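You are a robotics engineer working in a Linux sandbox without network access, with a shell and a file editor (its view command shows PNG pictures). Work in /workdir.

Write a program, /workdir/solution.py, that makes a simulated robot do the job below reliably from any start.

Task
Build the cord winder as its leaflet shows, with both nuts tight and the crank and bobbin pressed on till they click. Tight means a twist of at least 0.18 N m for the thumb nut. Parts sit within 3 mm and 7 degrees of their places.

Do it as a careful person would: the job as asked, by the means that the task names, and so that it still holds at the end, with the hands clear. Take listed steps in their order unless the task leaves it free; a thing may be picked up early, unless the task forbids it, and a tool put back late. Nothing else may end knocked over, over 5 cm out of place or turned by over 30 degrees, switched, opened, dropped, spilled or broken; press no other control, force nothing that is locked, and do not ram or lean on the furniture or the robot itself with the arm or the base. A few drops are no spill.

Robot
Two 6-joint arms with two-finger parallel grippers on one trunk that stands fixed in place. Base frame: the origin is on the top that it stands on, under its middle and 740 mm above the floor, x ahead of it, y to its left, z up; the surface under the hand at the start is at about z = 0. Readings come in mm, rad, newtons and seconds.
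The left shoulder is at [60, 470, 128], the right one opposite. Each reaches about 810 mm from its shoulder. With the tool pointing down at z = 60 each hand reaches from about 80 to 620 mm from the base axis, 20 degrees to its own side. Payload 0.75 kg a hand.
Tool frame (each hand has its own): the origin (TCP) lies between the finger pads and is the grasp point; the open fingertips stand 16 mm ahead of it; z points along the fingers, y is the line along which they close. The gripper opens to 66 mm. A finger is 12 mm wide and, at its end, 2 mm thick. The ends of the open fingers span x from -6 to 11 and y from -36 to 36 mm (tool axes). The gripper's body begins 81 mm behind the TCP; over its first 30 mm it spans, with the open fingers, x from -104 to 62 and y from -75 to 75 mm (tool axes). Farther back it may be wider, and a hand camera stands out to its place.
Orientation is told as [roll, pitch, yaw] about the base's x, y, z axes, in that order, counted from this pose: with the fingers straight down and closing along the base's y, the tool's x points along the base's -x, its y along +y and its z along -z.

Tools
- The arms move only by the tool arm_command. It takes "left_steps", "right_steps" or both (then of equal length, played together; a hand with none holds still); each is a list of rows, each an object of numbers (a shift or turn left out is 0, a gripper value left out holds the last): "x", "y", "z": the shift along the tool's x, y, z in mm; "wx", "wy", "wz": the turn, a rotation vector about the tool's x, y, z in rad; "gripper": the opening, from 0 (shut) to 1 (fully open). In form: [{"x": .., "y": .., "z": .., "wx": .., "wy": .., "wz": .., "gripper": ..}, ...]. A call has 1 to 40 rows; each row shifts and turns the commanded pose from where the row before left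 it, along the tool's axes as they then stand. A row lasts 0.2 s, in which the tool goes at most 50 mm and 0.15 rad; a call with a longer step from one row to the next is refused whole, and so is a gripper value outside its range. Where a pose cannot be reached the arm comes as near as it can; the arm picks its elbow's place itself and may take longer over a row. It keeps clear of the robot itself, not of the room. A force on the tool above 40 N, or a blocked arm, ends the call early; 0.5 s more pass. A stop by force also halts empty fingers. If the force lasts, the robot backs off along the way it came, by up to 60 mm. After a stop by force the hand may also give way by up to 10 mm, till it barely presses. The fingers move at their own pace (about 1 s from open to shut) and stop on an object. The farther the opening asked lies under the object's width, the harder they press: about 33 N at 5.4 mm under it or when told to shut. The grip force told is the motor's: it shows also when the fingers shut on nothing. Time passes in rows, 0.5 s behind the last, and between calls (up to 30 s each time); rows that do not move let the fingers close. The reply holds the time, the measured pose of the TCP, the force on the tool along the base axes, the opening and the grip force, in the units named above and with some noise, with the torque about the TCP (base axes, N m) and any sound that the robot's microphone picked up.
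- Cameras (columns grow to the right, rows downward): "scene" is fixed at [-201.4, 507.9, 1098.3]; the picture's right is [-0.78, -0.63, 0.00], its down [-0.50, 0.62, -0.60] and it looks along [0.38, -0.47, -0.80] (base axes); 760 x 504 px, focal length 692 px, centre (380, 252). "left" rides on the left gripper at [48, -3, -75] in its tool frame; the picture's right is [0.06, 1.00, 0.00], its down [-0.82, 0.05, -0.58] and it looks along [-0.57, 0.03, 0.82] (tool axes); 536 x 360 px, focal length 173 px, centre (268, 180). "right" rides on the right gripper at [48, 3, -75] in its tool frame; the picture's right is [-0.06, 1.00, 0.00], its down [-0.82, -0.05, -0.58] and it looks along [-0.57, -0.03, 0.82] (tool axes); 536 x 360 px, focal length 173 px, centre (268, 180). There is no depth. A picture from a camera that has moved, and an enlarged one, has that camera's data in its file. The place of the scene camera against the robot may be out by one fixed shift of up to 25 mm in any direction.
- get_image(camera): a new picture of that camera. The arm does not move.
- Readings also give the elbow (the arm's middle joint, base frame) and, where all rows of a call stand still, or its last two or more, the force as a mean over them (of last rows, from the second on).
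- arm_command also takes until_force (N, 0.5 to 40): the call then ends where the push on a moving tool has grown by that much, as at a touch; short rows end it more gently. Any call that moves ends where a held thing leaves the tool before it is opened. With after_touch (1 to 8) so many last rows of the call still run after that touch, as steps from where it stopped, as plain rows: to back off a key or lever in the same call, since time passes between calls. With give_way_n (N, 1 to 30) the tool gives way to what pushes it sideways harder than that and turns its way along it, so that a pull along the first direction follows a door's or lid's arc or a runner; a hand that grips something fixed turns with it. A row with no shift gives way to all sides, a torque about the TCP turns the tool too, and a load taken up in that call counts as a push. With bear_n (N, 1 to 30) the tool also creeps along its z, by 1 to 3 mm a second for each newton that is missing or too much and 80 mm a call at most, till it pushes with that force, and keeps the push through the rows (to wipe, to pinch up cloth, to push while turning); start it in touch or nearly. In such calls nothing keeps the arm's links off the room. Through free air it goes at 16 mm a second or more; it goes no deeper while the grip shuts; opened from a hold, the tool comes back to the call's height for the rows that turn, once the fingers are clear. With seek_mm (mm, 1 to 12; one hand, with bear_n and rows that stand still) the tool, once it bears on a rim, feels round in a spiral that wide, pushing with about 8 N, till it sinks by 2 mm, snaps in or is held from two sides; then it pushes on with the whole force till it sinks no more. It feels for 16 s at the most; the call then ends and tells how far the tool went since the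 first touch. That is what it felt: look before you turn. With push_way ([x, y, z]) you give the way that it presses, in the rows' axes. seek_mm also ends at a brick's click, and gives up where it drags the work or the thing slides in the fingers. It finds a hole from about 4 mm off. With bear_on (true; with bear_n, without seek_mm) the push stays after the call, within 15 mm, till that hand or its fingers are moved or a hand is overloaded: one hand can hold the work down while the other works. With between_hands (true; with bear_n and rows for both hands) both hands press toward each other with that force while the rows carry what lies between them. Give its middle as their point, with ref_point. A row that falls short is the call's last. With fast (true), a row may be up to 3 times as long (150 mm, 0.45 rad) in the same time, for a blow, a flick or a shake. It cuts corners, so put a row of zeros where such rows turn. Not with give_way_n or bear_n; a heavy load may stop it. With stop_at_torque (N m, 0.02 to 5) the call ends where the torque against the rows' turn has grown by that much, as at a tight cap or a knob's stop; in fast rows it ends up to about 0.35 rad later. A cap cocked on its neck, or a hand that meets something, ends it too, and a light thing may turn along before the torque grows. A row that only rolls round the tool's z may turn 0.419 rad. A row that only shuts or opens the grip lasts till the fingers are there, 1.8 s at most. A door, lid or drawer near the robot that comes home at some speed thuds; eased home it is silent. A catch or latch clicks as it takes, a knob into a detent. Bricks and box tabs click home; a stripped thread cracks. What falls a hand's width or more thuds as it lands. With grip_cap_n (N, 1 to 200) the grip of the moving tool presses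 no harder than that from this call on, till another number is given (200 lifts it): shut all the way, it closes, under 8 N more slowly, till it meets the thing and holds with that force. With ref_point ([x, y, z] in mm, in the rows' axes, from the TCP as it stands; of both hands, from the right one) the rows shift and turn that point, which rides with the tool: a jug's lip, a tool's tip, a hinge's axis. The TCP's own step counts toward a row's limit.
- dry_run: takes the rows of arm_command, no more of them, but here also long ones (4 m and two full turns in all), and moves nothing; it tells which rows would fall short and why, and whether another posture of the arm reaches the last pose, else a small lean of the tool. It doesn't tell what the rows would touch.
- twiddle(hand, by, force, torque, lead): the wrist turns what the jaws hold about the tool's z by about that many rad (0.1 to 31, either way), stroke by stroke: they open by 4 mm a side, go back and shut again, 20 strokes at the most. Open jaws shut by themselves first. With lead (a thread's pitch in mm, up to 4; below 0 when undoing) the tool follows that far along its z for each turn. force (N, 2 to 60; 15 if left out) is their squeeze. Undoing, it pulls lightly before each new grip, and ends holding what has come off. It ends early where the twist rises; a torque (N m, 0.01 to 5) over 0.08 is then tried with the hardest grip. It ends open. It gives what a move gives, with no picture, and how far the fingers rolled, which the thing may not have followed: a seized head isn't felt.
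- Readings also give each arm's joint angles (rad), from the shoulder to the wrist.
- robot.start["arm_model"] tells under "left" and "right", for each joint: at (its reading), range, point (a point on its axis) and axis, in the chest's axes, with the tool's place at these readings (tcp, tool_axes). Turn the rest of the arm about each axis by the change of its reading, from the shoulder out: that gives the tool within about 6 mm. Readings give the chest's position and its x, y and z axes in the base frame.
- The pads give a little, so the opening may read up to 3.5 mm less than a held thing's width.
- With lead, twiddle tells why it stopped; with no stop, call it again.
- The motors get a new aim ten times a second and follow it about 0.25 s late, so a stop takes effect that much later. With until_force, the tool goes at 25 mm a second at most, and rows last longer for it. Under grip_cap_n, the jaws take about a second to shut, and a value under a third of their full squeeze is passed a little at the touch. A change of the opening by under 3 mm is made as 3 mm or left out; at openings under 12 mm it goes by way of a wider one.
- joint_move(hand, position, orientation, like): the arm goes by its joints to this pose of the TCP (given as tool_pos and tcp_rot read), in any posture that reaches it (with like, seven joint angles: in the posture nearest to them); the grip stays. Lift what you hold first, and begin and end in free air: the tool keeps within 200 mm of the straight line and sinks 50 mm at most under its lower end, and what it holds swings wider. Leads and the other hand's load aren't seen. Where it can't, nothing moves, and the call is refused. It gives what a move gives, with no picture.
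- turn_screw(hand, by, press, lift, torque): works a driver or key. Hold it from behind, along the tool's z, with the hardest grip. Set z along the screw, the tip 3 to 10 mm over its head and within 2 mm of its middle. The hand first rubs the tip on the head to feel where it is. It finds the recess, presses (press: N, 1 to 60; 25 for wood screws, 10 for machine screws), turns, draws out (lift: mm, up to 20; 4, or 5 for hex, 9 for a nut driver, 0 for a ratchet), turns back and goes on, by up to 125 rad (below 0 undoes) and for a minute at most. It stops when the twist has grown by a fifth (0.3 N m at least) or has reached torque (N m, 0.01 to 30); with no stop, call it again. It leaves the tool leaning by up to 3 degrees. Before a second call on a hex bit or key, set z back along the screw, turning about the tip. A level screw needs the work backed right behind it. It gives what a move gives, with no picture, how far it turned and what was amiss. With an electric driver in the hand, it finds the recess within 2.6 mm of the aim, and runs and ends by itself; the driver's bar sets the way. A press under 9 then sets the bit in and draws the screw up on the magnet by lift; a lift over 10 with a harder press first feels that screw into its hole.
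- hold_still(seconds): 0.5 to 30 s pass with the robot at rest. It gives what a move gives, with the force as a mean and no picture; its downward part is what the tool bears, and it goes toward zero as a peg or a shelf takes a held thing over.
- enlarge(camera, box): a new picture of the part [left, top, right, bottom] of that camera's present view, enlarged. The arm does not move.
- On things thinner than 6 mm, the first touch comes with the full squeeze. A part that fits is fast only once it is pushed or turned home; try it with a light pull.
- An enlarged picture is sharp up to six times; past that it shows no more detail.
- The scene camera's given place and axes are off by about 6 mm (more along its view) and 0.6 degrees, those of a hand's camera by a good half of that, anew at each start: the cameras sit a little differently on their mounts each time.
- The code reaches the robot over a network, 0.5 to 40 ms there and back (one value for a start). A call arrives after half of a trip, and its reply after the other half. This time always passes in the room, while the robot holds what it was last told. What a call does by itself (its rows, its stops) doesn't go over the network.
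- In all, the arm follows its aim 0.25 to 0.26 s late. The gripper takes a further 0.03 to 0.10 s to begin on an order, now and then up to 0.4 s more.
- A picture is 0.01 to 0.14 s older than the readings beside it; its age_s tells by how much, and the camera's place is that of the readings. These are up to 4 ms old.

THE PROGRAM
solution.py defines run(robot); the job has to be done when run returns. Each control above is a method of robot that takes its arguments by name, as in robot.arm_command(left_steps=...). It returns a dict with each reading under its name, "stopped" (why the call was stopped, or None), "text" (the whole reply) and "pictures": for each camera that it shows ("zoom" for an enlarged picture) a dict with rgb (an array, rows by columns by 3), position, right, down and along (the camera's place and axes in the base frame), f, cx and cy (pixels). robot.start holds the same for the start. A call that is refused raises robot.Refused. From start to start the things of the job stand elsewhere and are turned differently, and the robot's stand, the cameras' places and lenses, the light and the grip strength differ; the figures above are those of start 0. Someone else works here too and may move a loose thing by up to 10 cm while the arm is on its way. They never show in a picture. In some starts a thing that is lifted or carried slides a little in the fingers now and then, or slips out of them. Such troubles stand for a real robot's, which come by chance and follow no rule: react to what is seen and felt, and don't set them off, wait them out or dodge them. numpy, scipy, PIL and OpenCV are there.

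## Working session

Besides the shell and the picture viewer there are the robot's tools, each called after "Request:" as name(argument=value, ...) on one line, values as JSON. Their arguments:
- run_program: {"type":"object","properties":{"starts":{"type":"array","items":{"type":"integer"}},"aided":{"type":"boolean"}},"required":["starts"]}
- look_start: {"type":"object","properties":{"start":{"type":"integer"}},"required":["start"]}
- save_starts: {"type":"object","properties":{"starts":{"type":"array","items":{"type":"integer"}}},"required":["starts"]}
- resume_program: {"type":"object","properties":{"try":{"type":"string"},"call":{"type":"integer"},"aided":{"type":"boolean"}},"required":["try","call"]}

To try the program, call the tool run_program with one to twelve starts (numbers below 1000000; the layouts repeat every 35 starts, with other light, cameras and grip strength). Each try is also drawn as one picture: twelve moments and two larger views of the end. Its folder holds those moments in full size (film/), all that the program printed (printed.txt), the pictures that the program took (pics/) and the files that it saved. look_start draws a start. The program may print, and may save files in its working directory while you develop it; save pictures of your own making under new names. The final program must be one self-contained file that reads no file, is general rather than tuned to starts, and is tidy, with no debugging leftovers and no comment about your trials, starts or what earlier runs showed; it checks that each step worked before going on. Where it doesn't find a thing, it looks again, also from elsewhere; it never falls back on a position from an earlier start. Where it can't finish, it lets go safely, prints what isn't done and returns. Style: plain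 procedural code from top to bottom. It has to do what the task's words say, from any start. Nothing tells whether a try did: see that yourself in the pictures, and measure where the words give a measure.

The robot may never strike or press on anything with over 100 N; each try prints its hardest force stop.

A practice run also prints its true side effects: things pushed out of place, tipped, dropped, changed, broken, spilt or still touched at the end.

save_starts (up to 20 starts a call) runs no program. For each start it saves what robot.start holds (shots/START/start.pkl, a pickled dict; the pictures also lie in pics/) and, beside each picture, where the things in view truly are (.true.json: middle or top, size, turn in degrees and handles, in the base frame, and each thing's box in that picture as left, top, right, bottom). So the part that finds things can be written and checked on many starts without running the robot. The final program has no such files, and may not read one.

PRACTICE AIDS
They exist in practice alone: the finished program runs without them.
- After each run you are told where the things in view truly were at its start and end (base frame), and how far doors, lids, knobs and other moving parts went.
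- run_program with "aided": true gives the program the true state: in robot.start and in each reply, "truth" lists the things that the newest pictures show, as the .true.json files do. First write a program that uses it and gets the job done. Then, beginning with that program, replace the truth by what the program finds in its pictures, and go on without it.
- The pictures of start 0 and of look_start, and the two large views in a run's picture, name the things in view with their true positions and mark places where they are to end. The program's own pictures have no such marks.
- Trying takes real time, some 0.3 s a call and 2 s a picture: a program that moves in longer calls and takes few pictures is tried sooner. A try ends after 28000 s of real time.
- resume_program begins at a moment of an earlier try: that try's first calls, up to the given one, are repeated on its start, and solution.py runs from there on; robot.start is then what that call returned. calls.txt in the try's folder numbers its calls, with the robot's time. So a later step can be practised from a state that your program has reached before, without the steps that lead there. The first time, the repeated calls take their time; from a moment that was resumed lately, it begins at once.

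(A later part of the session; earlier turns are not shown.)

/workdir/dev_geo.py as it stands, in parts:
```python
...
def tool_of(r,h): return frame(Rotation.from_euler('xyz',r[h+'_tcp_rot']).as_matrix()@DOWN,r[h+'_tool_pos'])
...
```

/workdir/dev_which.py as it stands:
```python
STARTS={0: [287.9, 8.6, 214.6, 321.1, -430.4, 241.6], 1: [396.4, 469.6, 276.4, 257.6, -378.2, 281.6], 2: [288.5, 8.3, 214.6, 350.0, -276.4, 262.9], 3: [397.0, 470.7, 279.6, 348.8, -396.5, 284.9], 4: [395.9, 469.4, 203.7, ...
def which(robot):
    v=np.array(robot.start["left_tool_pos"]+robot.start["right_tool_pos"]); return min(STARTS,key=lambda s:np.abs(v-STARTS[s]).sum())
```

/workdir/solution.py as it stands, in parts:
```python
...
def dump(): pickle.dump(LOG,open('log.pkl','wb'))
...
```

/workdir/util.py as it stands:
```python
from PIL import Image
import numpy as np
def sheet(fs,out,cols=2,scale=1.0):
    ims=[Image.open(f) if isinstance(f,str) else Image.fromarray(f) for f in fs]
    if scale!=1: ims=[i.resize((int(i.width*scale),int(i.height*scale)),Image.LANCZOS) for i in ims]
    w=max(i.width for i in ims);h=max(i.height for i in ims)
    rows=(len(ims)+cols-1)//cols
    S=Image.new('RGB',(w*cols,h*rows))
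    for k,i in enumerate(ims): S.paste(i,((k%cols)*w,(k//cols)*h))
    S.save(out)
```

```bash
cd /workdir
cat > src/10_geometry.py <<'E'
"""Builds the cord winder of the leaflet with two arms and their hand cameras.

Everything is found by fitting outlines of simple solid models to pictures.
Lengths are in mm, angles in rad, and a pose is a 4 x 4 matrix.
"""
import cv2
import numpy as np
from scipy.optimize import least_squares
from scipy.spatial import ConvexHull, cKDTree
from scipy.spatial.transform import Rotation

inv, norm, PI = np.linalg.inv, np.linalg.norm, np.pi


# ---------------------------------------------------------------- geometry

def turn(vector):
    return cv2.Rodrigues(np.array(vector, float))[0]


def placed(rotation, position):
    result = np.eye(4)
    result[:3, :3], result[:3, 3] = rotation, position
    return result


def pose(x=0.0, y=0.0, z=0.0, rx=0.0, ry=0.0, rz=0.0):
    """A shift and a rotation vector as a pose."""
    return placed(turn([rx, ry, rz]), (x, y, z))


def numbers(frame):
    """The shift and the rotation vector of a pose."""
    return np.r_[frame[:3, 3], Rotation.from_matrix(frame[:3, :3]).as_rotvec()]


def moved(frame, points):
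    return np.asarray(points, float) @ frame[:3, :3].T + frame[:3, 3]


def gap(a, b):
    """The shift and turn from pose a to pose b, along the base axes."""
    return numbers(placed(b[:3, :3] @ a[:3, :3].T, b[:3, 3] - a[:3, 3]))


def wrapped(angle, period=2 * PI):
    return (angle + period / 2) % period - period / 2


def heading(frame):
    return np.arctan2(frame[1, 0], frame[0, 0])


def tilt(frame):
    return np.arccos(np.clip(frame[2, 2], -1, 1))


def raised(frame, height):
    return pose(z=height) @ frame


def solid(points, paint):
    """The convex hull of some points, with its colour."""
    points = np.array(points, float)
    hull = ConvexHull(points)
    middle = points.mean(0)
    return dict(points=points, planes=np.unique(hull.equations.round(4), axis=0), paint=paint,
                middle=middle, size=norm(points - middle, axis=1).max())


def lathe(profile, paint, x=0.0, y=0.0, sides=40):
    """A round solid from (radius, height) pairs."""
    angles = np.arange(sides) * 2 * PI / sides
    return solid([(x + r * np.cos(a), y + r * np.sin(a), z) for r, z in profile for a in angles], paint)


def drum(radius, low, high, paint, bevel=0.0, x=0.0, y=0.0):
    return lathe([(radius - bevel, low), (radius, low + bevel), (radius, high - bevel), (radius - bevel, high)],
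                 paint, x, y)


def block(xs, ys, zs, paint, rounding=0.0):
    quarter = np.linspace(0, PI / 2, 4 if rounding else 1)
    corner = np.array([(np.cos(a) * np.cos(b), np.sin(a) * np.cos(b), np.sin(b)) for a in quarter for b in quarter])
    return solid(np.vstack([(xs[i], ys[j], zs[k]) + rounding * (corner - 1) * (2 * np.array([i, j, k]) - 1)
                            for i, j, k in np.ndindex(2, 2, 2)]), paint)


def corners(solids):
    return np.vstack([piece['points'] for piece in solids])


def clearance(points, obstacles):
    """About how far each point lies outside all the (solids, pose) obstacles."""
    least = np.full(len(points), np.inf)
    for solids, frame in obstacles:
        local = moved(inv(frame), points)
        for piece in solids:
            least = np.minimum(least, (local @ piece['planes'][:, :3].T + piece['planes'][:, 3]).max(1))
    return least
E
cat > src/20_models.py <<'E'


# ---------------------------------------------------------------- models

DOWN = pose(ry=PI)
FINGER_TIP = 16.0


def finger(side):
    wedge = [(x, side * y, z) for xs, ys, z in (((-1.3, 8.7), (0, 1.57), FINGER_TIP), ((-19.2, 18.8), (4.65, 24.2), -35))
             for x in xs for y in ys]
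    root = [(x, side * y, z) for x, z in ((-19.5, -35), (19, -35), (26, -41), (29, -50), (27, -57), (20, -81),
                                          (-25, -81), (-27, -55)) for y in (4.7, 26)]
    return [solid(wedge, 'black'), solid(root, 'black')]


FINGERS = {side: finger(side) for side in (1, -1)}

BOARD_TOP = 20.0
# Each pin: x, y, radius and the height of its tip, in the frame of the board.
PINS = dict(stud_a=(-118, 0, 2.95, 63), stud_b=(72, 0, 2.95, 63), large=(-63, 0, 2.93, 43), medium=(-5.4, 0, 2.93, 55),
            small=(31.2, 0, 2.93, 43), spool=(110, 34, 4.03, 66), guide=(110, -38, 2.98, 40))
SLAB = [block((-139.8, 139.8), (-61.86, 61.86), (2.2, BOARD_TOP), 'wood', 2.7)]
BOARD = SLAB + [lathe([(r, BOARD_TOP), (r, tip - 2.7), (r - 0.75, tip)], 'steel', x, y, 20) for x, y, r, tip in PINS.values()]
E
cat > src/30_arms.py <<'E'


# ---------------------------------------------------------------- arms

JOINTS = [0, 1, 3, 4, 5, 6]
# Half the dead band that friction gives each joint.
SLACK = np.array([0.0055, 0.016, 0.0095, 0.007, 0.008, 0.0065])
SWAY = np.array([0.014, -0.028, 0.017, 0.017, -0.017, 0.015])
FULL_OPENING = 66.0


def camera_pose(picture):
    u, _, v = np.linalg.svd(np.array([picture['right'], picture['down'], picture['along']], float).T)
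    return placed(u @ v, picture['position'])


def read_tool(reply, hand):
    return placed(Rotation.from_euler('xyz', reply[hand + '_tcp_rot']).as_matrix() @ DOWN[:3, :3], reply[hand + '_tool_pos'])


def make_arm(robot, hand):
    model = robot.start['arm_model'][hand]
    chest = np.array(robot.start['chest position'])
    axes = np.array(model['axis'])[JOINTS]
    u, _, v = np.linalg.svd(np.array(model['tool_axes']).T)
    mount = inv(read_tool(robot.start, hand)) @ camera_pose(robot.start['pictures'][hand])
    arm = dict(robot=robot, hand=hand, at=np.array(model['at'])[JOINTS], range=np.array(model['range'])[JOINTS],
               points=np.array(model['point'])[JOINTS] + chest, axes=axes / norm(axes, axis=1)[:, None],
               tool=placed(u @ v, model['tcp'] + chest), errors=np.zeros(11), mount=mount, hold=None, load=None)
    arm['shoulder'] = arm['points'][1]
    read(arm, robot.start)
    anchor(arm)
    return arm


def chain(arm, q):
    """The tool's pose as the robot reckons it, and the Jacobian there."""
    frame, points, axes = np.eye(4), [], []
    for point, axis, angle in zip(arm['points'], arm['axes'], q - arm['at']):
        points.append(moved(frame, point))
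        axes.append(frame[:3, :3] @ axis)
        rotation = turn(axis * angle)
        frame = frame @ placed(rotation, point - rotation @ point)
    frame = frame @ arm['tool']
    return frame, np.c_[np.cross(axes, frame[:3, 3] - points), axes].T


def true_chain(arm, q):
    """Like chain, with the joint offsets, the bending and the lean of the stand that were measured."""
    errors = arm['errors']
    levers = np.sin([q[1], q[1] + q[2], q[1] + q[2] + q[4]])
    bending = errors[6:9] * [0.6 * levers[0] + 0.4 * levers[1], levers[1] + 0.2 * levers[2], levers[2]]
    frame, jacobian = chain(arm, q + errors[:6] + [0, bending[0], bending[1], 0, bending[2], 0])
    return pose(rx=errors[9], ry=errors[10]) @ frame, jacobian


def tool_pose(arm):
    return true_chain(arm, arm['q'])[0]


def solve(arm, goal, q=None, model=true_chain):
    """Joint angles that put the tool at the goal, or None if there are none nearby."""
    if q is None:
        out = goal[:3, 3] - 200 * goal[:3, 2] - arm['shoulder']
        azimuth = np.arctan2(out[1], out[0])
        spread = np.arccos(min(norm(out) / 606, 0.98))
        upper = np.arctan2(norm(out[:2]), out[2]) - spread
        q = np.array([azimuth, upper, 2 * spread, 0, PI - upper - 2 * spread, 0])
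        q[5] = numbers(inv(chain(arm, q)[0]) @ goal)[5]
    for _ in range(15):
        frame, jacobian = model(arm, q)
        step = np.linalg.lstsq(jacobian, gap(frame, goal), rcond=None)[0]
        largest = abs(step).max()
        q = q + step * min(1, 0.5 / (largest + 1e-12))
        if largest < 2e-4:
            return q
    return None


def reachable(arm, goal):
    """Joint angles for the goal if it lies comfortably within the arm's reach, else None."""
    if norm(goal[:3, 3] - 200 * goal[:3, 2] - arm['shoulder']) > 582:
        return None
    q = solve(arm, goal)
    if q is None:
        return None
    q[5] = wrapped(q[5])
    inside = (q > arm['range'][:, 0] + 0.12).all() and (q < arm['range'][:, 1] - 0.12).all()
    return q if inside and q[4] > 0.3 and abs(q[3]) < 1.6 else None


def droop(q):
    """How far the joints hang past their aim under the arm's weight."""
    return np.array([0, 0.014 + 0.011 * np.sin(q[1]), 0.008, 0, 0, 0])


def read(arm, reply):
    hand = arm['hand']
    q = np.array(reply[hand + '_joint angles'])[JOINTS]
    finer = solve(arm, read_tool(reply, hand), q, chain)
    arm['q'] = q if finer is None else finer
    arm['opening'] = reply[hand + '_opening']
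    arm['force'] = np.array(reply.get(hand + '_mean force', reply[hand + '_contact_force']))
    arm['reply'] = reply


def anchor(arm):
    """Takes the arm to be at rest in the middle of its dead band, and counts the next moves from there."""
    arm['aim'] = arm['q'] - droop(arm['q'])
    arm['told'] = chain(arm, arm['aim'])[0]


def drive(arm, aims, opening=None, **options):
    """Sends one row for each joint aim. Returns whether all of them ran."""
    rows = []
    for aim in aims:
        step = numbers(inv(arm['told']) @ chain(arm, aim)[0])
        step = np.r_[step[:3].round(1), step[3:].round(4)]
        arm['told'] = arm['told'] @ pose(*step)
        rows.append(dict(zip(('x', 'y', 'z', 'wx', 'wy', 'wz'), step.tolist())))
    arm['aim'] = aims[-1]
    if opening is not None:
        rows[0]['gripper'] = float(np.clip(opening / FULL_OPENING, 0, 1))
    for first in range(0, len(rows), 40):
        read(arm, arm['robot'].arm_command(**{arm['hand'] + '_steps': rows[first:first + 40]}, **options))
        if arm['reply']['stopped']:
            anchor(arm)
            return False
    return True


def swaying(aim, sway=SWAY):
    """Aims that swing ever less about one aim, which leaves the joints in the middle of their dead bands."""
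    return [aim + sway * (1 - i / 10) * (-1) ** (i // 2) for i in range(8)] + [aim]


def line(arm, start, end, via=None, pace=30.0):
    """Joint angles, a row apart, that take the tool from start to end: straight, or curved toward via."""
    a, b = (true_chain(arm, q)[0] for q in (start, end))
    via = (a[:3, 3] + b[:3, 3]) / 2 if via is None else via
    length = 2 * max(norm(via - a[:3, 3]), norm(via - b[:3, 3]))
    swing = sum(abs(numbers(inv(true_chain(arm, start + (end - start) * s)[0])
                            @ true_chain(arm, start + (end - start) * (s + 0.25))[0])[3:]) for s in np.arange(4) / 4)
    count = int(max(length / pace, norm(swing) / 0.11)) + 2
    speeds = np.minimum(np.minimum(np.arange(count) + 1, count - np.arange(count)), 2)
    path = [start]
    for s in np.cumsum(speeds) / speeds.sum():
        goal = true_chain(arm, start + (end - start) * s)[0]
        goal[:3, 3] = (1 - s) ** 2 * a[:3, 3] + 2 * s * (1 - s) * via + s ** 2 * b[:3, 3]
        path.append(solve(arm, goal, path[-1]))
        if path[-1] is None:
            return None
    return np.array(path)


def follow(arm, path, calm=True, opening=None):
    """Drives along a path, leading each joint by its dead band, and comes to rest at the end."""
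    lead = SLACK * np.clip((path[1:] - path[:-1]) / 0.002, -1, 1)
    aims = [q - droop(q) + extra for q, extra in zip(path[1:], lead)]
    rest = path[-1] - droop(path[-1])
    return drive(arm, aims + (swaying(rest) if calm else [aims[-1], rest]), opening)


def slide(arm, goal, calm=False, opening=None, pace=12.0):
    """Moves the tool straight to a pose nearby."""
    end = solve(arm, goal, arm['q'])
    path = None if end is None else line(arm, arm['q'], end, pace=pace)
    if path is None:
        raise RuntimeError('a pose is out of reach')
    return follow(arm, path, calm, opening)


def settle(arm, goal, within):
    """Corrects the tool's pose in free air till it reads close to the goal."""
    end = solve(arm, goal, arm['q'])
    for _ in range(6):
        error = gap(tool_pose(arm), goal)
        if norm(error[:3]) < within and norm(error[3:]) < 0.015:
            break
        drive(arm, swaying(arm['aim'] + (end - arm['q']) * (1.0 if norm(error[:3]) > 2 else 0.7)))


def set_fingers(arm, opening):
    drive(arm, [arm['aim']], opening)
E
cat > build.sh <<'E'
#!/bin/bash
# build.sh            -> final solution.py
# build.sh exp.py     -> solution.py with dev helpers and an experiment appended
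cd /workdir
cat src/*.py > lib.py
if [ -n "$1" ]; then cat lib.py dev_which.py dev_hooks.py "$1" > solution.py; else cp lib.py solution.py; fi
python3 -m py_compile solution.py
E
chmod +x build.sh
cat > src/40_pictures.py <<'E'


# ---------------------------------------------------------------- pictures

WIDTH, HEIGHT = 536, 360
QUARTERS = [(x, y, x + WIDTH / 2, y + HEIGHT / 2) for y in (0, HEIGHT / 2) for x in (0, WIDTH / 2)]


def snap(arm, box=None):
    """A picture from the hand's camera, enlarged if a box is given."""
    if box is None:
        reply = arm['robot'].get_image(camera=arm['hand'])
    else:
        reply = arm['robot'].enlarge(camera=arm['hand'], box=[float(edge) for edge in box])
    read(arm, reply)
    picture = reply['pictures'][arm['hand'] if box is None else 'zoom']
    tile = dict(rgb=picture['rgb'], f=picture['f'], centre=np.array([picture['cx'], picture['cy']]),
                q=arm['q'], opening=arm['opening'], hand=arm['hand'])
    return posed(tile, arm)


def posed(tile, arm):
    tile['tool'] = true_chain(arm, tile['q'])[0]
    tile['camera'] = tile['tool'] @ arm['mount']
    return tile
E
cat > dev_hooks.py <<'E'

import pickle, time
from PIL import Image
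E
cat > exp.py <<'E'
def run(robot):
    arms={h:make_arm(robot,h) for h in ('left','right')}
    out=dict(start={k:v for k,v in robot.start.items()},fingers=[],survey=[],cal=[])
    def goto(arm,T):
        q=reachable(arm,T)
        if q is None: print('unreachable',arm['hand'],T[:3,3]); return False
        ok=follow(arm,line(arm,arm['q'],q))
        print(arm['hand'],ok,arm['reply']['stopped'],(gap(tool_pose(arm),T)*[1,1,1,57,57,57]).round(1),arm['reply']['t'])
        return True
    park=lambda arm,s: goto(arm,pose(280,s*400,200,rz=-s*0.3)@DOWN)
    park(arms['left'],1); park(arms['right'],-1)
    truth={t['name']:t for t in robot.start['truth']}
    B=truth['winder base']['centre']
    for h,s,ys in (('right',-1,(-470,-300,-130)),('left',1,(280,100))):
        arm=arms[h]
        for y in ys:
            goto(arm,pose(310,y,200,rz=-s*PI/2)@DOWN)
            out['survey'].append([snap(arm,b) for b in QUARTERS])
        out['fingers'].append([snap(arm,b) for b in ((178,150,268,210),(268,150,358,210),(178,150,357,270))])
        for yaw,lean,side,z in ((0,0.25,0,150),(-0.9,0,0.2,110),(-1.8,-0.15,-0.15,160),(-2.7,0.15,0,120),(0.9,-0.1,0.15,190),(1.6,0.1,-0.2,130)):
            R=pose(rz=-s*0.9+s*yaw*-1*-1)@DOWN@pose(rx=side,ry=lean)
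            cam=R@arm['mount']; ray=cam[:3,:3]@[0,-0.3,1]; ray/=-ray[2]
            p=np.array([B[0],B[1]+s*50,20])-ray*(z+75-20)-cam[:3,3]
            if goto(arm,placed(R[:3,:3],p)): out['cal'].append([snap(arm,b) for b in QUARTERS])
        park(arm,s)
    pickle.dump(out,open('s.pkl','wb'))
E
./build.sh exp.py && python3 - <<'E'
import pickle,types,time
from lib import *
r=types.SimpleNamespace(start=pickle.load(open('shots/0/start.pkl','rb')))
a=make_arm(r,'right'); t=time.time()
for T in (pose(280,-400,200,rz=0.3)@DOWN,pose(310,-130,200,rz=PI/2)@DOWN,pose(200,-440,20,rz=-2)@DOWN@pose(ry=0.7),pose(310,-130,20,rz=-2.5)@DOWN@pose(ry=-0.6)):
    q=reachable(a,T); print(q, time.time()-t)
p=line(a,a['q'],q); print(len(p),time.time()-t)
E
```

```text
[ 3.07747674e-01 -4.19733563e-01  2.07909887e+00  9.02376932e-05
  1.48298973e+00  6.93940669e-03] 0.0017096996307373047
[ 9.36915674e-01  2.14966388e-01  1.38486411e+00 -3.93636478e-04
  1.54237020e+00 -6.34672949e-01] 0.0037119388580322266
[-0.78971732 -0.28432768  2.90340622  0.80644769  0.98981751  0.59197985] 0.006567955017089844
[ 0.87505654  0.78040985  1.18160429  0.13340129  1.76431245 -2.92268126] 0.008384227752685547
37 0.057160377502441406
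```

Request:
run_program(starts=[6,9,11,14,15], aided=true)

```text
start 6: the program crashed; ended at 14 s after 4 calls; force stops 0; side effects: none; picture: runs/009_start6/film.png
truly, at the start (base frame, mm): winder base middle [295.0, -61.0, 33.0], turned -90.0 degrees; white bush middle [257.0, -350.0, 4.0], turned 0.0 degrees; white bush middle [410.0, -280.0, 4.0], turned -166.0 degrees; white bush middle [145.0, -234.0, 4.0], turned -131.0 degrees; large gear middle [97.0, 182.0, 27.0], turned -138.0 degrees; medium gear middle [427.0, 141.0, 9.0], turned 3.0 degrees; small gear middle [300.0, 245.0, 28.0], turned 64.0 degrees; black pillar middle [538.0, -367.0, 13.0], turned 40.0 degrees; black pillar middle [210.0, -299.0, 13.0], turned 135.0 degrees; gear cover middle [426.0, -36.0, 15.0], turned -87.0 degrees; cord spool middle [155.0, -160.0, 25.0], turned -124.0 degrees; cord guide middle [387.0, 203.0, 28.0], turned -9.0 degrees; thumb nut middle [423.0, -238.0, 7.0], turned -3.0 degrees; thumb nut middle [151.0, -303.0, 7.0], turned 131.0 degrees; crank middle [469.0, 235.0, 10.0], turned -11.0 degrees; empty bobbin middle [114.0, -78.0, 15.0], turned -154.0 degrees
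truly, at the end (base frame, mm): winder base middle [295.0, -61.0, 33.0], turned -90.0 degrees; white bush middle [257.0, -350.0, 4.0], turned 0.0 degrees; white bush middle [410.0, -280.0, 4.0], turned -166.0 degrees; white bush middle [145.0, -234.0, 4.0], turned -131.0 degrees; large gear middle [97.0, 182.0, 27.0], turned -138.0 degrees; medium gear middle [427.0, 141.0, 9.0], turned 3.0 degrees; small gear middle [300.0, 245.0, 28.0], turned 64.0 degrees; black pillar middle [538.0, -367.0, 13.0], turned 40.0 degrees; black pillar middle [210.0, -299.0, 13.0], turned 135.0 degrees; gear cover middle [426.0, -36.0, 15.0], turned -87.0 degrees; cord spool middle [155.0, -160.0, 25.0], turned -124.0 degrees; cord guide middle [387.0, 203.0, 28.0], turned -9.0 degrees; thumb nut middle [423.0, -238.0, 7.0], turned -3.0 degrees; thumb nut middle [151.0, -303.0, 7.0], turned 131.0 degrees; crank middle [469.0, 235.0, 10.0], turned -11.0 degrees; empty bobbin middle [114.0, -78.0, 15.0], turned -154.0 degrees
left True None [ 0.2 -0.1  0.8 -0.2 -0.2 -0.2] 5.0
right True None [-0.   1.1  0.5  0.3 -0.1  0.2] 9.1
right True None [ 0.2  0.6  0.7  0.3 -0.1  0.1] 14.1
Traceback (most recent call last):
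  File "solution.py", line 357, in run
    out['survey'].append([snap(arm,b) for b in QUARTERS])
                          ~~~~^^^^^^^
  File "solution.py", line 323, in snap
    read(arm, reply)
    ~~~~^^^^^^^^^^^^
  File "solution.py", line 223, in read
    q = np.array(reply[hand + '_joint angles'])[JOINTS]
                 ~~~~~^^^^^^^^^^^^^^^^^^^^^^^^
KeyError: 'right_joint angles'

start 9: the program crashed; ended at 12 s after 4 calls; force stops 0; side effects: none; picture: runs/009_start9/film.png
truly, at the start (base frame, mm): winder base middle [288.0, -139.0, 33.0], turned -85.0 degrees; white bush middle [121.0, -183.0, 4.0], turned -44.0 degrees; white bush middle [484.0, -395.0, 4.0], turned 2.0 degrees; white bush middle [140.0, -126.0, 4.0], turned -99.0 degrees; large gear middle [420.0, 200.0, 27.0], turned 91.0 degrees; medium gear middle [141.0, 31.0, 9.0], turned 121.0 degrees; small gear middle [449.0, 36.0, 28.0], turned 91.0 degrees; black pillar middle [423.0, -248.0, 13.0], turned 9.0 degrees; black pillar middle [227.0, -355.0, 13.0], turned -107.0 degrees; gear cover middle [429.0, -109.0, 15.0], turned -82.0 degrees; cord spool middle [288.0, -366.0, 25.0], turned -130.0 degrees; cord guide middle [411.0, 124.0, 28.0], turned 75.0 degrees; thumb nut middle [150.0, -239.0, 7.0], turned -154.0 degrees; thumb nut middle [368.0, -352.0, 7.0], turned 106.0 degrees; crank middle [335.0, 67.0, 10.0], turned -173.0 degrees; empty bobbin middle [145.0, -340.0, 15.0], turned -95.0 degrees
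truly, at the end (base frame, mm): winder base middle [288.0, -139.0, 33.0], turned -85.0 degrees; white bush middle [121.0, -183.0, 4.0], turned -44.0 degrees; white bush middle [484.0, -395.0, 4.0], turned 2.0 degrees; white bush middle [140.0, -126.0, 4.0], turned -99.0 degrees; large gear middle [420.0, 200.0, 27.0], turned 91.0 degrees; medium gear middle [141.0, 31.0, 9.0], turned 121.0 degrees; small gear middle [449.0, 36.0, 28.0], turned 91.0 degrees; black pillar middle [423.0, -248.0, 13.0], turned 9.0 degrees; black pillar middle [227.0, -355.0, 13.0], turned -107.0 degrees; gear cover middle [429.0, -109.0, 15.0], turned -82.0 degrees; cord spool middle [288.0, -366.0, 25.0], turned -130.0 degrees; cord guide middle [411.0, 124.0, 28.0], turned 75.0 degrees; thumb nut middle [150.0, -239.0, 7.0], turned -154.0 degrees; thumb nut middle [368.0, -352.0, 7.0], turned 106.0 degrees; crank middle [335.0, 67.0, 10.0], turned -173.0 degrees; empty bobbin middle [145.0, -340.0, 15.0], turned -95.0 degrees
left True None [-0.4 -0.6  0.4 -0.2 -0.1  0.1] 3.6
right True None [-0.5  0.6  1.   0.1 -0.1  0.1] 7.0
right True None [ 0.6  0.3  1.9  0.  -0.5 -0.1] 11.9
Traceback (most recent call last):
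  File "solution.py", line 357, in run
    out['survey'].append([snap(arm,b) for b in QUARTERS])
                          ~~~~^^^^^^^
  File "solution.py", line 323, in snap
    read(arm, reply)
    ~~~~^^^^^^^^^^^^
  File "solution.py", line 223, in read
    q = np.array(reply[hand + '_joint angles'])[JOINTS]
                 ~~~~~^^^^^^^^^^^^^^^^^^^^^^^^
KeyError: 'right_joint angles'

start 11: the program crashed; ended at 12 s after 4 calls; force stops 0; side effects: none; picture: runs/009_start11/film.png
truly, at the start (base frame, mm): winder base middle [315.0, -128.0, 33.0], turned -89.0 degrees; white bush middle [357.0, -418.0, 4.0], turned -126.0 degrees; white bush middle [203.0, -255.0, 4.0], turned -76.0 degrees; white bush middle [438.0, 42.0, 4.0], turned 173.0 degrees; large gear middle [180.0, -103.0, 27.0], turned 174.0 degrees; medium gear middle [589.0, 148.0, 9.0], turned -134.0 degrees; small gear middle [209.0, 11.0, 28.0], turned 169.0 degrees; black pillar middle [468.0, -293.0, 13.0], turned 142.0 degrees; black pillar middle [412.0, -270.0, 13.0], turned -94.0 degrees; gear cover middle [444.0, -126.0, 15.0], turned -80.0 degrees; cord spool middle [243.0, -510.0, 25.0], turned -125.0 degrees; cord guide middle [439.0, 92.0, 28.0], turned 22.0 degrees; thumb nut middle [158.0, -335.0, 7.0], turned 125.0 degrees; thumb nut middle [264.0, -359.0, 7.0], turned -73.0 degrees; crank middle [319.0, 76.0, 10.0], turned -167.0 degrees; empty bobbin middle [419.0, -356.0, 15.0], turned 29.0 degrees
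truly, at the end (base frame, mm): winder base middle [315.0, -128.0, 33.0], turned -89.0 degrees; white bush middle [357.0, -418.0, 4.0], turned -126.0 degrees; white bush middle [203.0, -255.0, 4.0], turned -76.0 degrees; white bush middle [438.0, 42.0, 4.0], turned 173.0 degrees; large gear middle [180.0, -103.0, 27.0], turned 174.0 degrees; medium gear middle [589.0, 148.0, 9.0], turned -134.0 degrees; small gear middle [209.0, 11.0, 28.0], turned 169.0 degrees; black pillar middle [468.0, -293.0, 13.0], turned 142.0 degrees; black pillar middle [412.0, -270.0, 13.0], turned -94.0 degrees; gear cover middle [444.0, -126.0, 15.0], turned -80.0 degrees; cord spool middle [243.0, -510.0, 25.0], turned -125.0 degrees; cord guide middle [439.0, 92.0, 28.0], turned 22.0 degrees; thumb nut middle [158.0, -335.0, 7.0], turned 125.0 degrees; thumb nut middle [264.0, -359.0, 7.0], turned -73.0 degrees; crank middle [319.0, 76.0, 10.0], turned -167.0 degrees; empty bobbin middle [419.0, -356.0, 15.0], turned 29.0 degrees
left True None [-0.8 -0.8  0.8 -0.2 -0.2 -0.2] 3.6
right True None [ 0.5  0.7  1.4  0.3 -0.5  0.1] 7.3
right True None [-0.8  1.2  1.   0.4 -0.2 -0. ] 12.3
Traceback (most recent call last):
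  File "solution.py", line 357, in run
    out['survey'].append([snap(arm,b) for b in QUARTERS])
                          ~~~~^^^^^^^
  File "solution.py", line 323, in snap
    read(arm, reply)
    ~~~~^^^^^^^^^^^^
  File "solution.py", line 223, in read
    q = np.array(reply[hand + '_joint angles'])[JOINTS]
                 ~~~~~^^^^^^^^^^^^^^^^^^^^^^^^
KeyError: 'right_joint angles'

start 14: the program crashed; ended at 14 s after 4 calls; force stops 0; side effects: none; picture: runs/009_start14/film.png
truly, at the start (base frame, mm): winder base middle [241.0, -136.0, 33.0], turned 35.0 degrees; white bush middle [490.0, -266.0, 4.0], turned 135.0 degrees; white bush middle [235.0, -339.0, 4.0], turned -62.0 degrees; white bush middle [161.0, -322.0, 4.0], turned -72.0 degrees; large gear middle [197.0, 188.0, 27.0], turned -154.0 degrees; medium gear middle [522.0, 207.0, 9.0], turned 123.0 degrees; small gear middle [412.0, 38.0, 28.0], turned -138.0 degrees; black pillar middle [533.0, -436.0, 13.0], turned 107.0 degrees; black pillar middle [380.0, -375.0, 13.0], turned -19.0 degrees; gear cover middle [440.0, -114.0, 15.0], turned -92.0 degrees; cord spool middle [286.0, -442.0, 25.0], turned 59.0 degrees; cord guide middle [490.0, 144.0, 28.0], turned -20.0 degrees; thumb nut middle [434.0, -304.0, 7.0], turned -70.0 degrees; thumb nut middle [55.0, -214.0, 7.0], turned 39.0 degrees; crank middle [307.0, 98.0, 10.0], turned -114.0 degrees; empty bobbin middle [312.0, -352.0, 15.0], turned -61.0 degrees
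truly, at the end (base frame, mm): winder base middle [241.0, -136.0, 33.0], turned 35.0 degrees; white bush middle [490.0, -266.0, 4.0], turned 135.0 degrees; white bush middle [235.0, -339.0, 4.0], turned -62.0 degrees; white bush middle [161.0, -322.0, 4.0], turned -72.0 degrees; large gear middle [197.0, 188.0, 27.0], turned -154.0 degrees; medium gear middle [522.0, 207.0, 9.0], turned 123.0 degrees; small gear middle [412.0, 38.0, 28.0], turned -138.0 degrees; black pillar middle [533.0, -436.0, 13.0], turned 107.0 degrees; black pillar middle [380.0, -375.0, 13.0], turned -19.0 degrees; gear cover middle [440.0, -114.0, 15.0], turned -92.0 degrees; cord spool middle [286.0, -442.0, 25.0], turned 59.0 degrees; cord guide middle [490.0, 144.0, 28.0], turned -20.0 degrees; thumb nut middle [434.0, -304.0, 7.0], turned -70.0 degrees; thumb nut middle [55.0, -214.0, 7.0], turned 39.0 degrees; crank middle [307.0, 98.0, 10.0], turned -114.0 degrees; empty bobbin middle [312.0, -352.0, 15.0], turned -61.0 degrees
left True None [-0.5 -0.3  0.6 -0.4 -0.  -0.1] 5.4
right True None [ 0.9  0.6  1.9  0.3 -0.6  0.2] 9.1
right True None [ 0.7  1.1  1.5  0.2 -0.7 -0.2] 14.1
Traceback (most recent call last):
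  File "solution.py", line 357, in run
    out['survey'].append([snap(arm,b) for b in QUARTERS])
                          ~~~~^^^^^^^
  File "solution.py", line 323, in snap
    read(arm, reply)
    ~~~~^^^^^^^^^^^^
  File "solution.py", line 223, in read
    q = np.array(reply[hand + '_joint angles'])[JOINTS]
                 ~~~~~^^^^^^^^^^^^^^^^^^^^^^^^
KeyError: 'right_joint angles'

start 15: the program crashed; ended at 13 s after 4 calls; force stops 0; side effects: none; picture: runs/009_start15/film.png
truly, at the start (base frame, mm): winder base middle [321.0, -130.0, 33.0], turned -90.0 degrees; white bush middle [406.0, -107.0, 4.0], turned -95.0 degrees; white bush middle [223.0, -305.0, 4.0], turned -165.0 degrees; white bush middle [378.0, -319.0, 4.0], turned 62.0 degrees; large gear middle [153.0, -106.0, 27.0], turned 65.0 degrees; medium gear middle [446.0, 98.0, 9.0], turned 26.0 degrees; small gear middle [372.0, 89.0, 28.0], turned -41.0 degrees; black pillar middle [576.0, -430.0, 13.0], turned -130.0 degrees; black pillar middle [308.0, -316.0, 13.0], turned -179.0 degrees; gear cover middle [461.0, -112.0, 15.0], turned -89.0 degrees; cord spool middle [406.0, -504.0, 25.0], turned 134.0 degrees; cord guide middle [235.0, 76.0, 28.0], turned 157.0 degrees; thumb nut middle [317.0, -448.0, 7.0], turned 139.0 degrees; thumb nut middle [237.0, -463.0, 7.0], turned -155.0 degrees; crank middle [186.0, 128.0, 10.0], turned -97.0 degrees; empty bobbin middle [478.0, -325.0, 15.0], turned 59.0 degrees
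truly, at the end (base frame, mm): winder base middle [321.0, -130.0, 33.0], turned -90.0 degrees; white bush middle [406.0, -107.0, 4.0], turned -95.0 degrees; white bush middle [223.0, -305.0, 4.0], turned -165.0 degrees; white bush middle [378.0, -319.0, 4.0], turned 62.0 degrees; large gear middle [153.0, -106.0, 27.0], turned 65.0 degrees; medium gear middle [446.0, 98.0, 9.0], turned 26.0 degrees; small gear middle [372.0, 89.0, 28.0], turned -41.0 degrees; black pillar middle [576.0, -430.0, 13.0], turned -130.0 degrees; black pillar middle [308.0, -316.0, 13.0], turned -179.0 degrees; gear cover middle [461.0, -112.0, 15.0], turned -89.0 degrees; cord spool middle [406.0, -504.0, 25.0], turned 134.0 degrees; cord guide middle [235.0, 76.0, 28.0], turned 157.0 degrees; thumb nut middle [317.0, -448.0, 7.0], turned 139.0 degrees; thumb nut middle [237.0, -463.0, 7.0], turned -155.0 degrees; crank middle [186.0, 128.0, 10.0], turned -97.0 degrees; empty bobbin middle [478.0, -325.0, 15.0], turned 59.0 degrees
left True None [-0.  -0.7  0.4 -0.1 -0.3 -0. ] 3.6
right True None [-1.4  0.5  1.1  0.2 -0.1  0.1] 7.4
right True None [-0.4  0.2 -0.6  0.2 -0.3 -0. ] 12.5
Traceback (most recent call last):
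  File "solution.py", line 357, in run
    out['survey'].append([snap(arm,b) for b in QUARTERS])
                          ~~~~^^^^^^^
  File "solution.py", line 323, in snap
    read(arm, reply)
    ~~~~^^^^^^^^^^^^
  File "solution.py", line 223, in read
    q = np.array(reply[hand + '_joint angles'])[JOINTS]
                 ~~~~~^^^^^^^^^^^^^^^^^^^^^^^^
KeyError: 'right_joint angles'
```

```bash
cd /workdir && rm -rf runs/009* && python3 - <<'E'
import pickle,numpy as np
from lib import *
np.set_printoptions(precision=2,suppress=True,linewidth=200)
L=pickle.load(open('runs/005_start4/log.pkl','rb'))
for n in ('get_image','enlarge'):
    d=[d for d in L if d['call'][0]==n]
    if d: print(n,[k for k in d[0]],d[0]['text'][:300])
D=pickle.load(open('runs/006_start4/cal.pkl','rb'))
print(D[0].keys(), [k for k in D[0]['after'] if 'right' in k])
for d in D[:6]:
    h=d['hand']; print([ (numbers(inv(read_tool(d[k],h))@camera_pose(d['views'][i]))*[1,1,1,1e3,1e3,1e3]) for k,i in (('reading',0),('after',-1))])
d=D[2]
for v in d['views']: print(v['position'],v['along'],v['age_s'])
for s in range(5):
    st=pickle.load(open('shots/%d/start.pkl'%s,'rb')); print([numbers(inv(read_tool(st,h))@camera_pose(st['pictures'][h]))*[1,1,1,1e3,1e3,1e3] for h in('left','right')])
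E
```

```text
get_image ['stopped', 'text', 'taken', 'truth', 'cams', 'call', 'wall'] taken
enlarge ['stopped', 'text', '6.00 times; it has an f, cx and cy of its own', 'truth', 'cams', 'call', 'wall'] 6.00 times; it has an f, cx and cy of its own
dict_keys(['tag', 'hand', 'reading', 'after', 'views']) ['right_tool_pos', 'right_tcp_rot', 'right_contact_force', 'right_mean force', 'right_moment', 'right_opening', 'right_grip_force', 'right_joint angles', 'right_elbow']
[array([  48.67,    2.54,  -75.29, -469.77, -497.62, 1574.15]), array([  48.54,    2.52,  -75.24, -469.78, -497.65, 1574.11])]
[array([  48.01,    2.1 ,  -74.74, -470.24, -497.76, 1574.12]), array([  48.01,    2.1 ,  -74.74, -470.2 , -497.79, 1574.1 ])]
[array([  48.58,    2.93,  -75.23, -469.38, -497.89, 1575.13]), array([  48.48,    2.83,  -75.2 , -469.41, -497.92, 1575.12])]
[array([  48.57,    2.3 ,  -75.18, -469.84, -498.48, 1574.67]), array([  48.45,    2.3 ,  -75.18, -468.37, -496.92, 1574.69])]
[array([  48.83,    2.83,  -74.76, -468.11, -498.47, 1573.43]), array([  48.94,    2.8 ,  -74.84, -468.18, -498.47, 1573.43])]
[array([  48.03,    2.13,  -75.27, -469.35, -497.  , 1574.81]), array([  48.01,    2.21,  -75.15, -469.41, -497.01, 1574.76])]
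[ 254.3 -231.1  287.3] [ 0.    0.76 -0.65] 0.076
[ 254.3 -231.1  287.3] [ 0.    0.76 -0.65] 0.093
[ 254.3 -231.1  287.3] [ 0.    0.76 -0.65] 0.099
[ 254.3 -231.1  287.3] [ 0.    0.76 -0.65] 0.083
[ 254.3 -231.1  287.3] [ 0.    0.76 -0.65] 0.099
[array([  47.75,   -2.65,  -74.33, -489.84, -460.19, 1459.6 ]), array([  46.76,    2.7 ,  -75.35, -469.2 , -495.98, 1573.59])]
[array([  48.19,   -2.64,  -74.44, -490.17, -463.21, 1458.38]), array([  47.78,    3.82,  -75.19, -467.93, -498.06, 1573.44])]
[array([  47.9 ,   -3.2 ,  -74.24, -488.97, -461.08, 1460.51]), array([  48.39,    1.97,  -74.95, -469.83, -497.05, 1574.02])]
[array([  47.39,   -2.94,  -74.64, -490.07, -459.46, 1460.08]), array([  47.41,    1.8 ,  -75.24, -468.47, -494.73, 1575.2 ])]
[array([  47.89,   -3.15,  -74.24, -490.68, -460.97, 1459.46]), array([  48.18,    2.38,  -74.89, -468.77, -498.08, 1574.36])]
```

```bash
cd /workdir && cat > t11.py <<'E'
from dev_geo import *
np.set_printoptions(precision=2,suppress=True,linewidth=200)
C=pickle.load(open('calposes.pkl','rb'))
for run in ('006_start4','006_start9'):
    L=[c for (r,i),c in C.items() if r==run and c['hand']=='right']
    import itertools
    for tag,G in itertools.groupby(L,key=lambda c:str(c['tag'])):
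        G=list(G)
        if tag=='rand' or len(G)<4: continue
        true=[inv(c['T'])@c['cam'] for c in G]  # camera in board frame
        M=inv(tool_of(G[0]['reading'],'right'))@G[0]['cam']
        for name,P in (('tool',[tool_of(c['reading'],'right')@M for c in G]),('cam',[c['cam'] for c in G])):
            # where the board centre appears, by that reading
            X=np.array([moved(p@inv(t),[0,0,20]) for p,t in zip(P,true)])
            print(run,tag,len(G),name,X.std(0))
E
python3 t11.py
```

```text
006_start4 step 19 tool [0.3  0.24 0.18]
006_start4 step 19 cam [0.26 0.29 0.18]
006_start9 step 19 tool [0.26 0.25 0.15]
006_start9 step 19 cam [0.25 0.2  0.14]
```

```bash
cd /workdir && python3 - <<'E'
s=open('src/40_pictures.py').read()
a=s.index('def snap'); b=s.index('def posed')
s=s[:a]+'''def snap(arm, boxes):
    """Enlarged pictures of these parts of the hand camera's view, taken at rest."""
    read(arm, arm['robot'].hold_still(seconds=0.5))
    tiles = []
    for box in boxes:
        picture = arm['robot'].enlarge(camera=arm['hand'], box=[float(edge) for edge in box])['pictures']['zoom']
        tiles.append(posed(dict(rgb=picture['rgb'], f=picture['f'], centre=np.array([picture['cx'], picture['cy']]),
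                                q=arm['q'], opening=arm['opening'], hand=arm['hand']), arm))
    return tiles


'''+s[b:]
open('src/40_pictures.py','w').write(s)
s=open('exp.py').read()
s=s.replace("[snap(arm,b) for b in QUARTERS]","snap(arm,QUARTERS)").replace("[snap(arm,b) for b in ((178,150,268,210),(268,150,358,210),(178,150,357,270))]","snap(arm,((178,150,268,210),(268,150,358,210),(178,150,357,270)))")
s=s.replace("        print(arm['hand'],ok","        if not ok or norm(gap(tool_pose(arm),T)[:3])>3: print(arm['hand'],ok")
open('exp.py','w').write(s)
E
./build.sh exp.py
```

```text
(no output)
```

Request:
run_program(starts=[6,11,14,15], aided=true)

```text
start 6: the program ran to its end; ended at 107 s after 98 calls; force stops 0; side effects: none; picture: runs/010_start6/film.png
truly, at the start (base frame, mm): winder base middle [295.0, -61.0, 33.0], turned -90.0 degrees; white bush middle [257.0, -350.0, 4.0], turned 0.0 degrees; white bush middle [410.0, -280.0, 4.0], turned -166.0 degrees; white bush middle [145.0, -234.0, 4.0], turned -131.0 degrees; large gear middle [97.0, 182.0, 27.0], turned -138.0 degrees; medium gear middle [427.0, 141.0, 9.0], turned 3.0 degrees; small gear middle [300.0, 245.0, 28.0], turned 64.0 degrees; black pillar middle [538.0, -367.0, 13.0], turned 40.0 degrees; black pillar middle [210.0, -299.0, 13.0], turned 135.0 degrees; gear cover middle [426.0, -36.0, 15.0], turned -87.0 degrees; cord spool middle [155.0, -160.0, 25.0], turned -124.0 degrees; cord guide middle [387.0, 203.0, 28.0], turned -9.0 degrees; thumb nut middle [423.0, -238.0, 7.0], turned -3.0 degrees; thumb nut middle [151.0, -303.0, 7.0], turned 131.0 degrees; crank middle [469.0, 235.0, 10.0], turned -11.0 degrees; empty bobbin middle [114.0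, -78.0, 15.0], turned -154.0 degrees
truly, at the end (base frame, mm): winder base middle [295.0, -61.0, 33.0], turned -90.0 degrees; white bush middle [257.0, -350.0, 4.0], turned 0.0 degrees; white bush middle [410.0, -280.0, 4.0], turned -166.0 degrees; white bush middle [145.0, -234.0, 4.0], turned -131.0 degrees; large gear middle [97.0, 182.0, 27.0], turned -138.0 degrees; medium gear middle [427.0, 141.0, 9.0], turned 3.0 degrees; small gear middle [300.0, 245.0, 28.0], turned 64.0 degrees; black pillar middle [538.0, -367.0, 13.0], turned 40.0 degrees; black pillar middle [210.0, -299.0, 13.0], turned 135.0 degrees; gear cover middle [426.0, -36.0, 15.0], turned -87.0 degrees; cord spool middle [155.0, -160.0, 25.0], turned -124.0 degrees; cord guide middle [387.0, 203.0, 28.0], turned -9.0 degrees; thumb nut middle [423.0, -238.0, 7.0], turned -3.0 degrees; thumb nut middle [151.0, -303.0, 7.0], turned 131.0 degrees; crank middle [469.0, 235.0, 10.0], turned -11.0 degrees; empty bobbin middle [114.0, -78.0, 15.0], turned -154.0 degrees
right True None [-2.   0.1  3.2  0.1 -0.1  0.3] 29.6
right True None [-1.3  1.8  3.6  0.5 -0.2  0.4] 40.6
right True None [-0.8  2.3  1.9  0.3 -0.3  0.1] 46.0
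unreachable left [302.67712335 -21.95397212 141.18051574]
unreachable left [314.60446072  -7.39303165 111.65072218]
left True None [-1.1 -0.7  3.5 -0.5 -0.1  0.1] 84.3
left True None [-0.8 -0.4  3.7 -0.3 -0.1 -0.1] 100.5
unreachable left [307.60861012 -29.81688591 128.36215058]

start 11: the program ran to its end; ended at 83 s after 79 calls; force stops 0; side effects: none; picture: runs/010_start11/film.png
truly, at the start (base frame, mm): winder base middle [315.0, -128.0, 33.0], turned -89.0 degrees; white bush middle [357.0, -418.0, 4.0], turned -126.0 degrees; white bush middle [203.0, -255.0, 4.0], turned -76.0 degrees; white bush middle [438.0, 42.0, 4.0], turned 173.0 degrees; large gear middle [180.0, -103.0, 27.0], turned 174.0 degrees; medium gear middle [589.0, 148.0, 9.0], turned -134.0 degrees; small gear middle [209.0, 11.0, 28.0], turned 169.0 degrees; black pillar middle [468.0, -293.0, 13.0], turned 142.0 degrees; black pillar middle [412.0, -270.0, 13.0], turned -94.0 degrees; gear cover middle [444.0, -126.0, 15.0], turned -80.0 degrees; cord spool middle [243.0, -510.0, 25.0], turned -125.0 degrees; cord guide middle [439.0, 92.0, 28.0], turned 22.0 degrees; thumb nut middle [158.0, -335.0, 7.0], turned 125.0 degrees; thumb nut middle [264.0, -359.0, 7.0], turned -73.0 degrees; crank middle [319.0, 76.0, 10.0], turned -167.0 degrees; empty bobbin middle [419.0, -356.0, 15.0], turned 29.0 degrees
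truly, at the end (base frame, mm): winder base middle [315.0, -128.0, 33.0], turned -89.0 degrees; white bush middle [357.0, -418.0, 4.0], turned -126.0 degrees; white bush middle [203.0, -255.0, 4.0], turned -76.0 degrees; white bush middle [438.0, 42.0, 4.0], turned 173.0 degrees; large gear middle [180.0, -103.0, 27.0], turned 174.0 degrees; medium gear middle [589.0, 148.0, 9.0], turned -134.0 degrees; small gear middle [209.0, 11.0, 28.0], turned 169.0 degrees; black pillar middle [468.0, -293.0, 13.0], turned 142.0 degrees; black pillar middle [412.0, -270.0, 13.0], turned -94.0 degrees; gear cover middle [444.0, -126.0, 15.0], turned -80.0 degrees; cord spool middle [243.0, -510.0, 25.0], turned -125.0 degrees; cord guide middle [439.0, 92.0, 28.0], turned 22.0 degrees; thumb nut middle [158.0, -335.0, 7.0], turned 125.0 degrees; thumb nut middle [264.0, -359.0, 7.0], turned -73.0 degrees; crank middle [319.0, 76.0, 10.0], turned -167.0 degrees; empty bobbin middle [419.0, -356.0, 15.0], turned 29.0 degrees
right True None [-1.5  1.6  2.3  0.4 -0.2 -0.1] 21.8
right True None [-1.7  1.5  4.7  0.2 -0.3 -0.1] 38.9
unreachable left [322.7550684  -89.42892382 141.48388888]
unreachable left [334.40761795 -74.69667557 111.97871505]
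unreachable left [351.63689529 -33.01052919 170.30403847]
unreachable left [309.55755666 -74.75396515 114.72200985]
unreachable left [259.73258252 -53.21745928 196.62206307]
unreachable left [328.06605513 -96.81742902 128.71217337]

start 14: the program ran to its end; ended at 94 s after 85 calls; force stops 0; side effects: none; picture: runs/010_start14/film.png
truly, at the start (base frame, mm): winder base middle [241.0, -136.0, 33.0], turned 35.0 degrees; white bush middle [490.0, -266.0, 4.0], turned 135.0 degrees; white bush middle [235.0, -339.0, 4.0], turned -62.0 degrees; white bush middle [161.0, -322.0, 4.0], turned -72.0 degrees; large gear middle [197.0, 188.0, 27.0], turned -154.0 degrees; medium gear middle [522.0, 207.0, 9.0], turned 123.0 degrees; small gear middle [412.0, 38.0, 28.0], turned -138.0 degrees; black pillar middle [533.0, -436.0, 13.0], turned 107.0 degrees; black pillar middle [380.0, -375.0, 13.0], turned -19.0 degrees; gear cover middle [440.0, -114.0, 15.0], turned -92.0 degrees; cord spool middle [286.0, -442.0, 25.0], turned 59.0 degrees; cord guide middle [490.0, 144.0, 28.0], turned -20.0 degrees; thumb nut middle [434.0, -304.0, 7.0], turned -70.0 degrees; thumb nut middle [55.0, -214.0, 7.0], turned 39.0 degrees; crank middle [307.0, 98.0, 10.0], turned -114.0 degrees; empty bobbin middle [312.0, -352.0, 15.0], turned -61.0 degrees
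truly, at the end (base frame, mm): winder base middle [241.0, -136.0, 33.0], turned 35.0 degrees; white bush middle [490.0, -266.0, 4.0], turned 135.0 degrees; white bush middle [235.0, -339.0, 4.0], turned -62.0 degrees; white bush middle [161.0, -322.0, 4.0], turned -72.0 degrees; large gear middle [197.0, 188.0, 27.0], turned -154.0 degrees; medium gear middle [522.0, 207.0, 9.0], turned 123.0 degrees; small gear middle [412.0, 38.0, 28.0], turned -138.0 degrees; black pillar middle [533.0, -436.0, 13.0], turned 107.0 degrees; black pillar middle [380.0, -375.0, 13.0], turned -19.0 degrees; gear cover middle [440.0, -114.0, 15.0], turned -92.0 degrees; cord spool middle [286.0, -442.0, 25.0], turned 59.0 degrees; cord guide middle [490.0, 144.0, 28.0], turned -20.0 degrees; thumb nut middle [434.0, -304.0, 7.0], turned -70.0 degrees; thumb nut middle [55.0, -214.0, 7.0], turned 39.0 degrees; crank middle [307.0, 98.0, 10.0], turned -114.0 degrees; empty bobbin middle [312.0, -352.0, 15.0], turned -61.0 degrees
unreachable left [248.85947916 -97.15622887 141.03400149]
unreachable left [260.56737072 -82.6990545  111.43325164]
left True None [-1.7 -1.   3.  -0.4 -0.  -0. ] 85.9
unreachable left [235.54301015 -83.03742805 114.25177854]
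unreachable left [185.79343536 -61.06627412 196.07981505]
unreachable left [ 253.78255258 -104.60761758  128.30651354]

start 15: the program ran to its end; ended at 85 s after 79 calls; force stops 0; side effects: none; picture: runs/010_start15/film.png
truly, at the start (base frame, mm): winder base middle [321.0, -130.0, 33.0], turned -90.0 degrees; white bush middle [406.0, -107.0, 4.0], turned -95.0 degrees; white bush middle [223.0, -305.0, 4.0], turned -165.0 degrees; white bush middle [378.0, -319.0, 4.0], turned 62.0 degrees; large gear middle [153.0, -106.0, 27.0], turned 65.0 degrees; medium gear middle [446.0, 98.0, 9.0], turned 26.0 degrees; small gear middle [372.0, 89.0, 28.0], turned -41.0 degrees; black pillar middle [576.0, -430.0, 13.0], turned -130.0 degrees; black pillar middle [308.0, -316.0, 13.0], turned -179.0 degrees; gear cover middle [461.0, -112.0, 15.0], turned -89.0 degrees; cord spool middle [406.0, -504.0, 25.0], turned 134.0 degrees; cord guide middle [235.0, 76.0, 28.0], turned 157.0 degrees; thumb nut middle [317.0, -448.0, 7.0], turned 139.0 degrees; thumb nut middle [237.0, -463.0, 7.0], turned -155.0 degrees; crank middle [186.0, 128.0, 10.0], turned -97.0 degrees; empty bobbin middle [478.0, -325.0, 15.0], turned 59.0 degrees
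truly, at the end (base frame, mm): winder base middle [321.0, -130.0, 33.0], turned -90.0 degrees; white bush middle [406.0, -107.0, 4.0], turned -95.0 degrees; white bush middle [223.0, -305.0, 4.0], turned -165.0 degrees; white bush middle [378.0, -319.0, 4.0], turned 62.0 degrees; large gear middle [153.0, -106.0, 27.0], turned 65.0 degrees; medium gear middle [446.0, 98.0, 9.0], turned 26.0 degrees; black pillar middle [576.0, -430.0, 13.0], turned -130.0 degrees; black pillar middle [308.0, -316.0, 13.0], turned -179.0 degrees; gear cover middle [461.0, -112.0, 15.0], turned -89.0 degrees; cord spool middle [406.0, -504.0, 25.0], turned 134.0 degrees; cord guide middle [235.0, 76.0, 28.0], turned 157.0 degrees; thumb nut middle [317.0, -448.0, 7.0], turned 139.0 degrees; thumb nut middle [237.0, -463.0, 7.0], turned -155.0 degrees; crank middle [186.0, 128.0, 10.0], turned -97.0 degrees; empty bobbin middle [478.0, -325.0, 15.0], turned 59.0 degrees; pink peg bar middle [336.0, 324.0, 13.0], turned -92.0 degrees
right True None [-2.5  0.   4.   0.5 -0.1 -0. ] 39.8
unreachable left [328.81512082 -91.28351552 141.20415354]
unreachable left [340.48712519 -76.70769407 111.63132713]
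unreachable left [357.64726143 -35.19512923 170.01394748]
unreachable left [315.54609116 -76.91177159 114.42667119]
unreachable left [265.80998975 -55.15162375 196.2740577 ]
unreachable left [333.91119711 -98.69153567 128.45669245]
```

```bash
cd /workdir && cat > dv.py <<'E'
import pickle,types,time,json,sys
from lib import *
from util import sheet
from PIL import Image
np.set_printoptions(precision=2,suppress=True,linewidth=200)
def quad(ts): return np.vstack([np.hstack([t['rgb'] for t in ts[i:i+2]]) for i in (0,2)])
def truth_of(s):
    T=json.load(open('/workdir/shots/%d/pics/000_scene.true.json'%s)); return T if isinstance(T,list) else T['things']
def load(s,run='010'):
    D=pickle.load(open('/workdir/runs/%s_start%d/s.pkl'%(run,s),'rb'))
    r=types.SimpleNamespace(start=D['start']); return D,{h:make_arm(r,h) for h in('left','right')}
E
python3 - <<'E'
from dv import *
D,_=load(11); D2,_=load(6)
sheet([quad(v) for v in D['survey']]+[quad(D2['survey'][2])],'pics/a.png',3,0.5)
E
```

```text
(no output)
```

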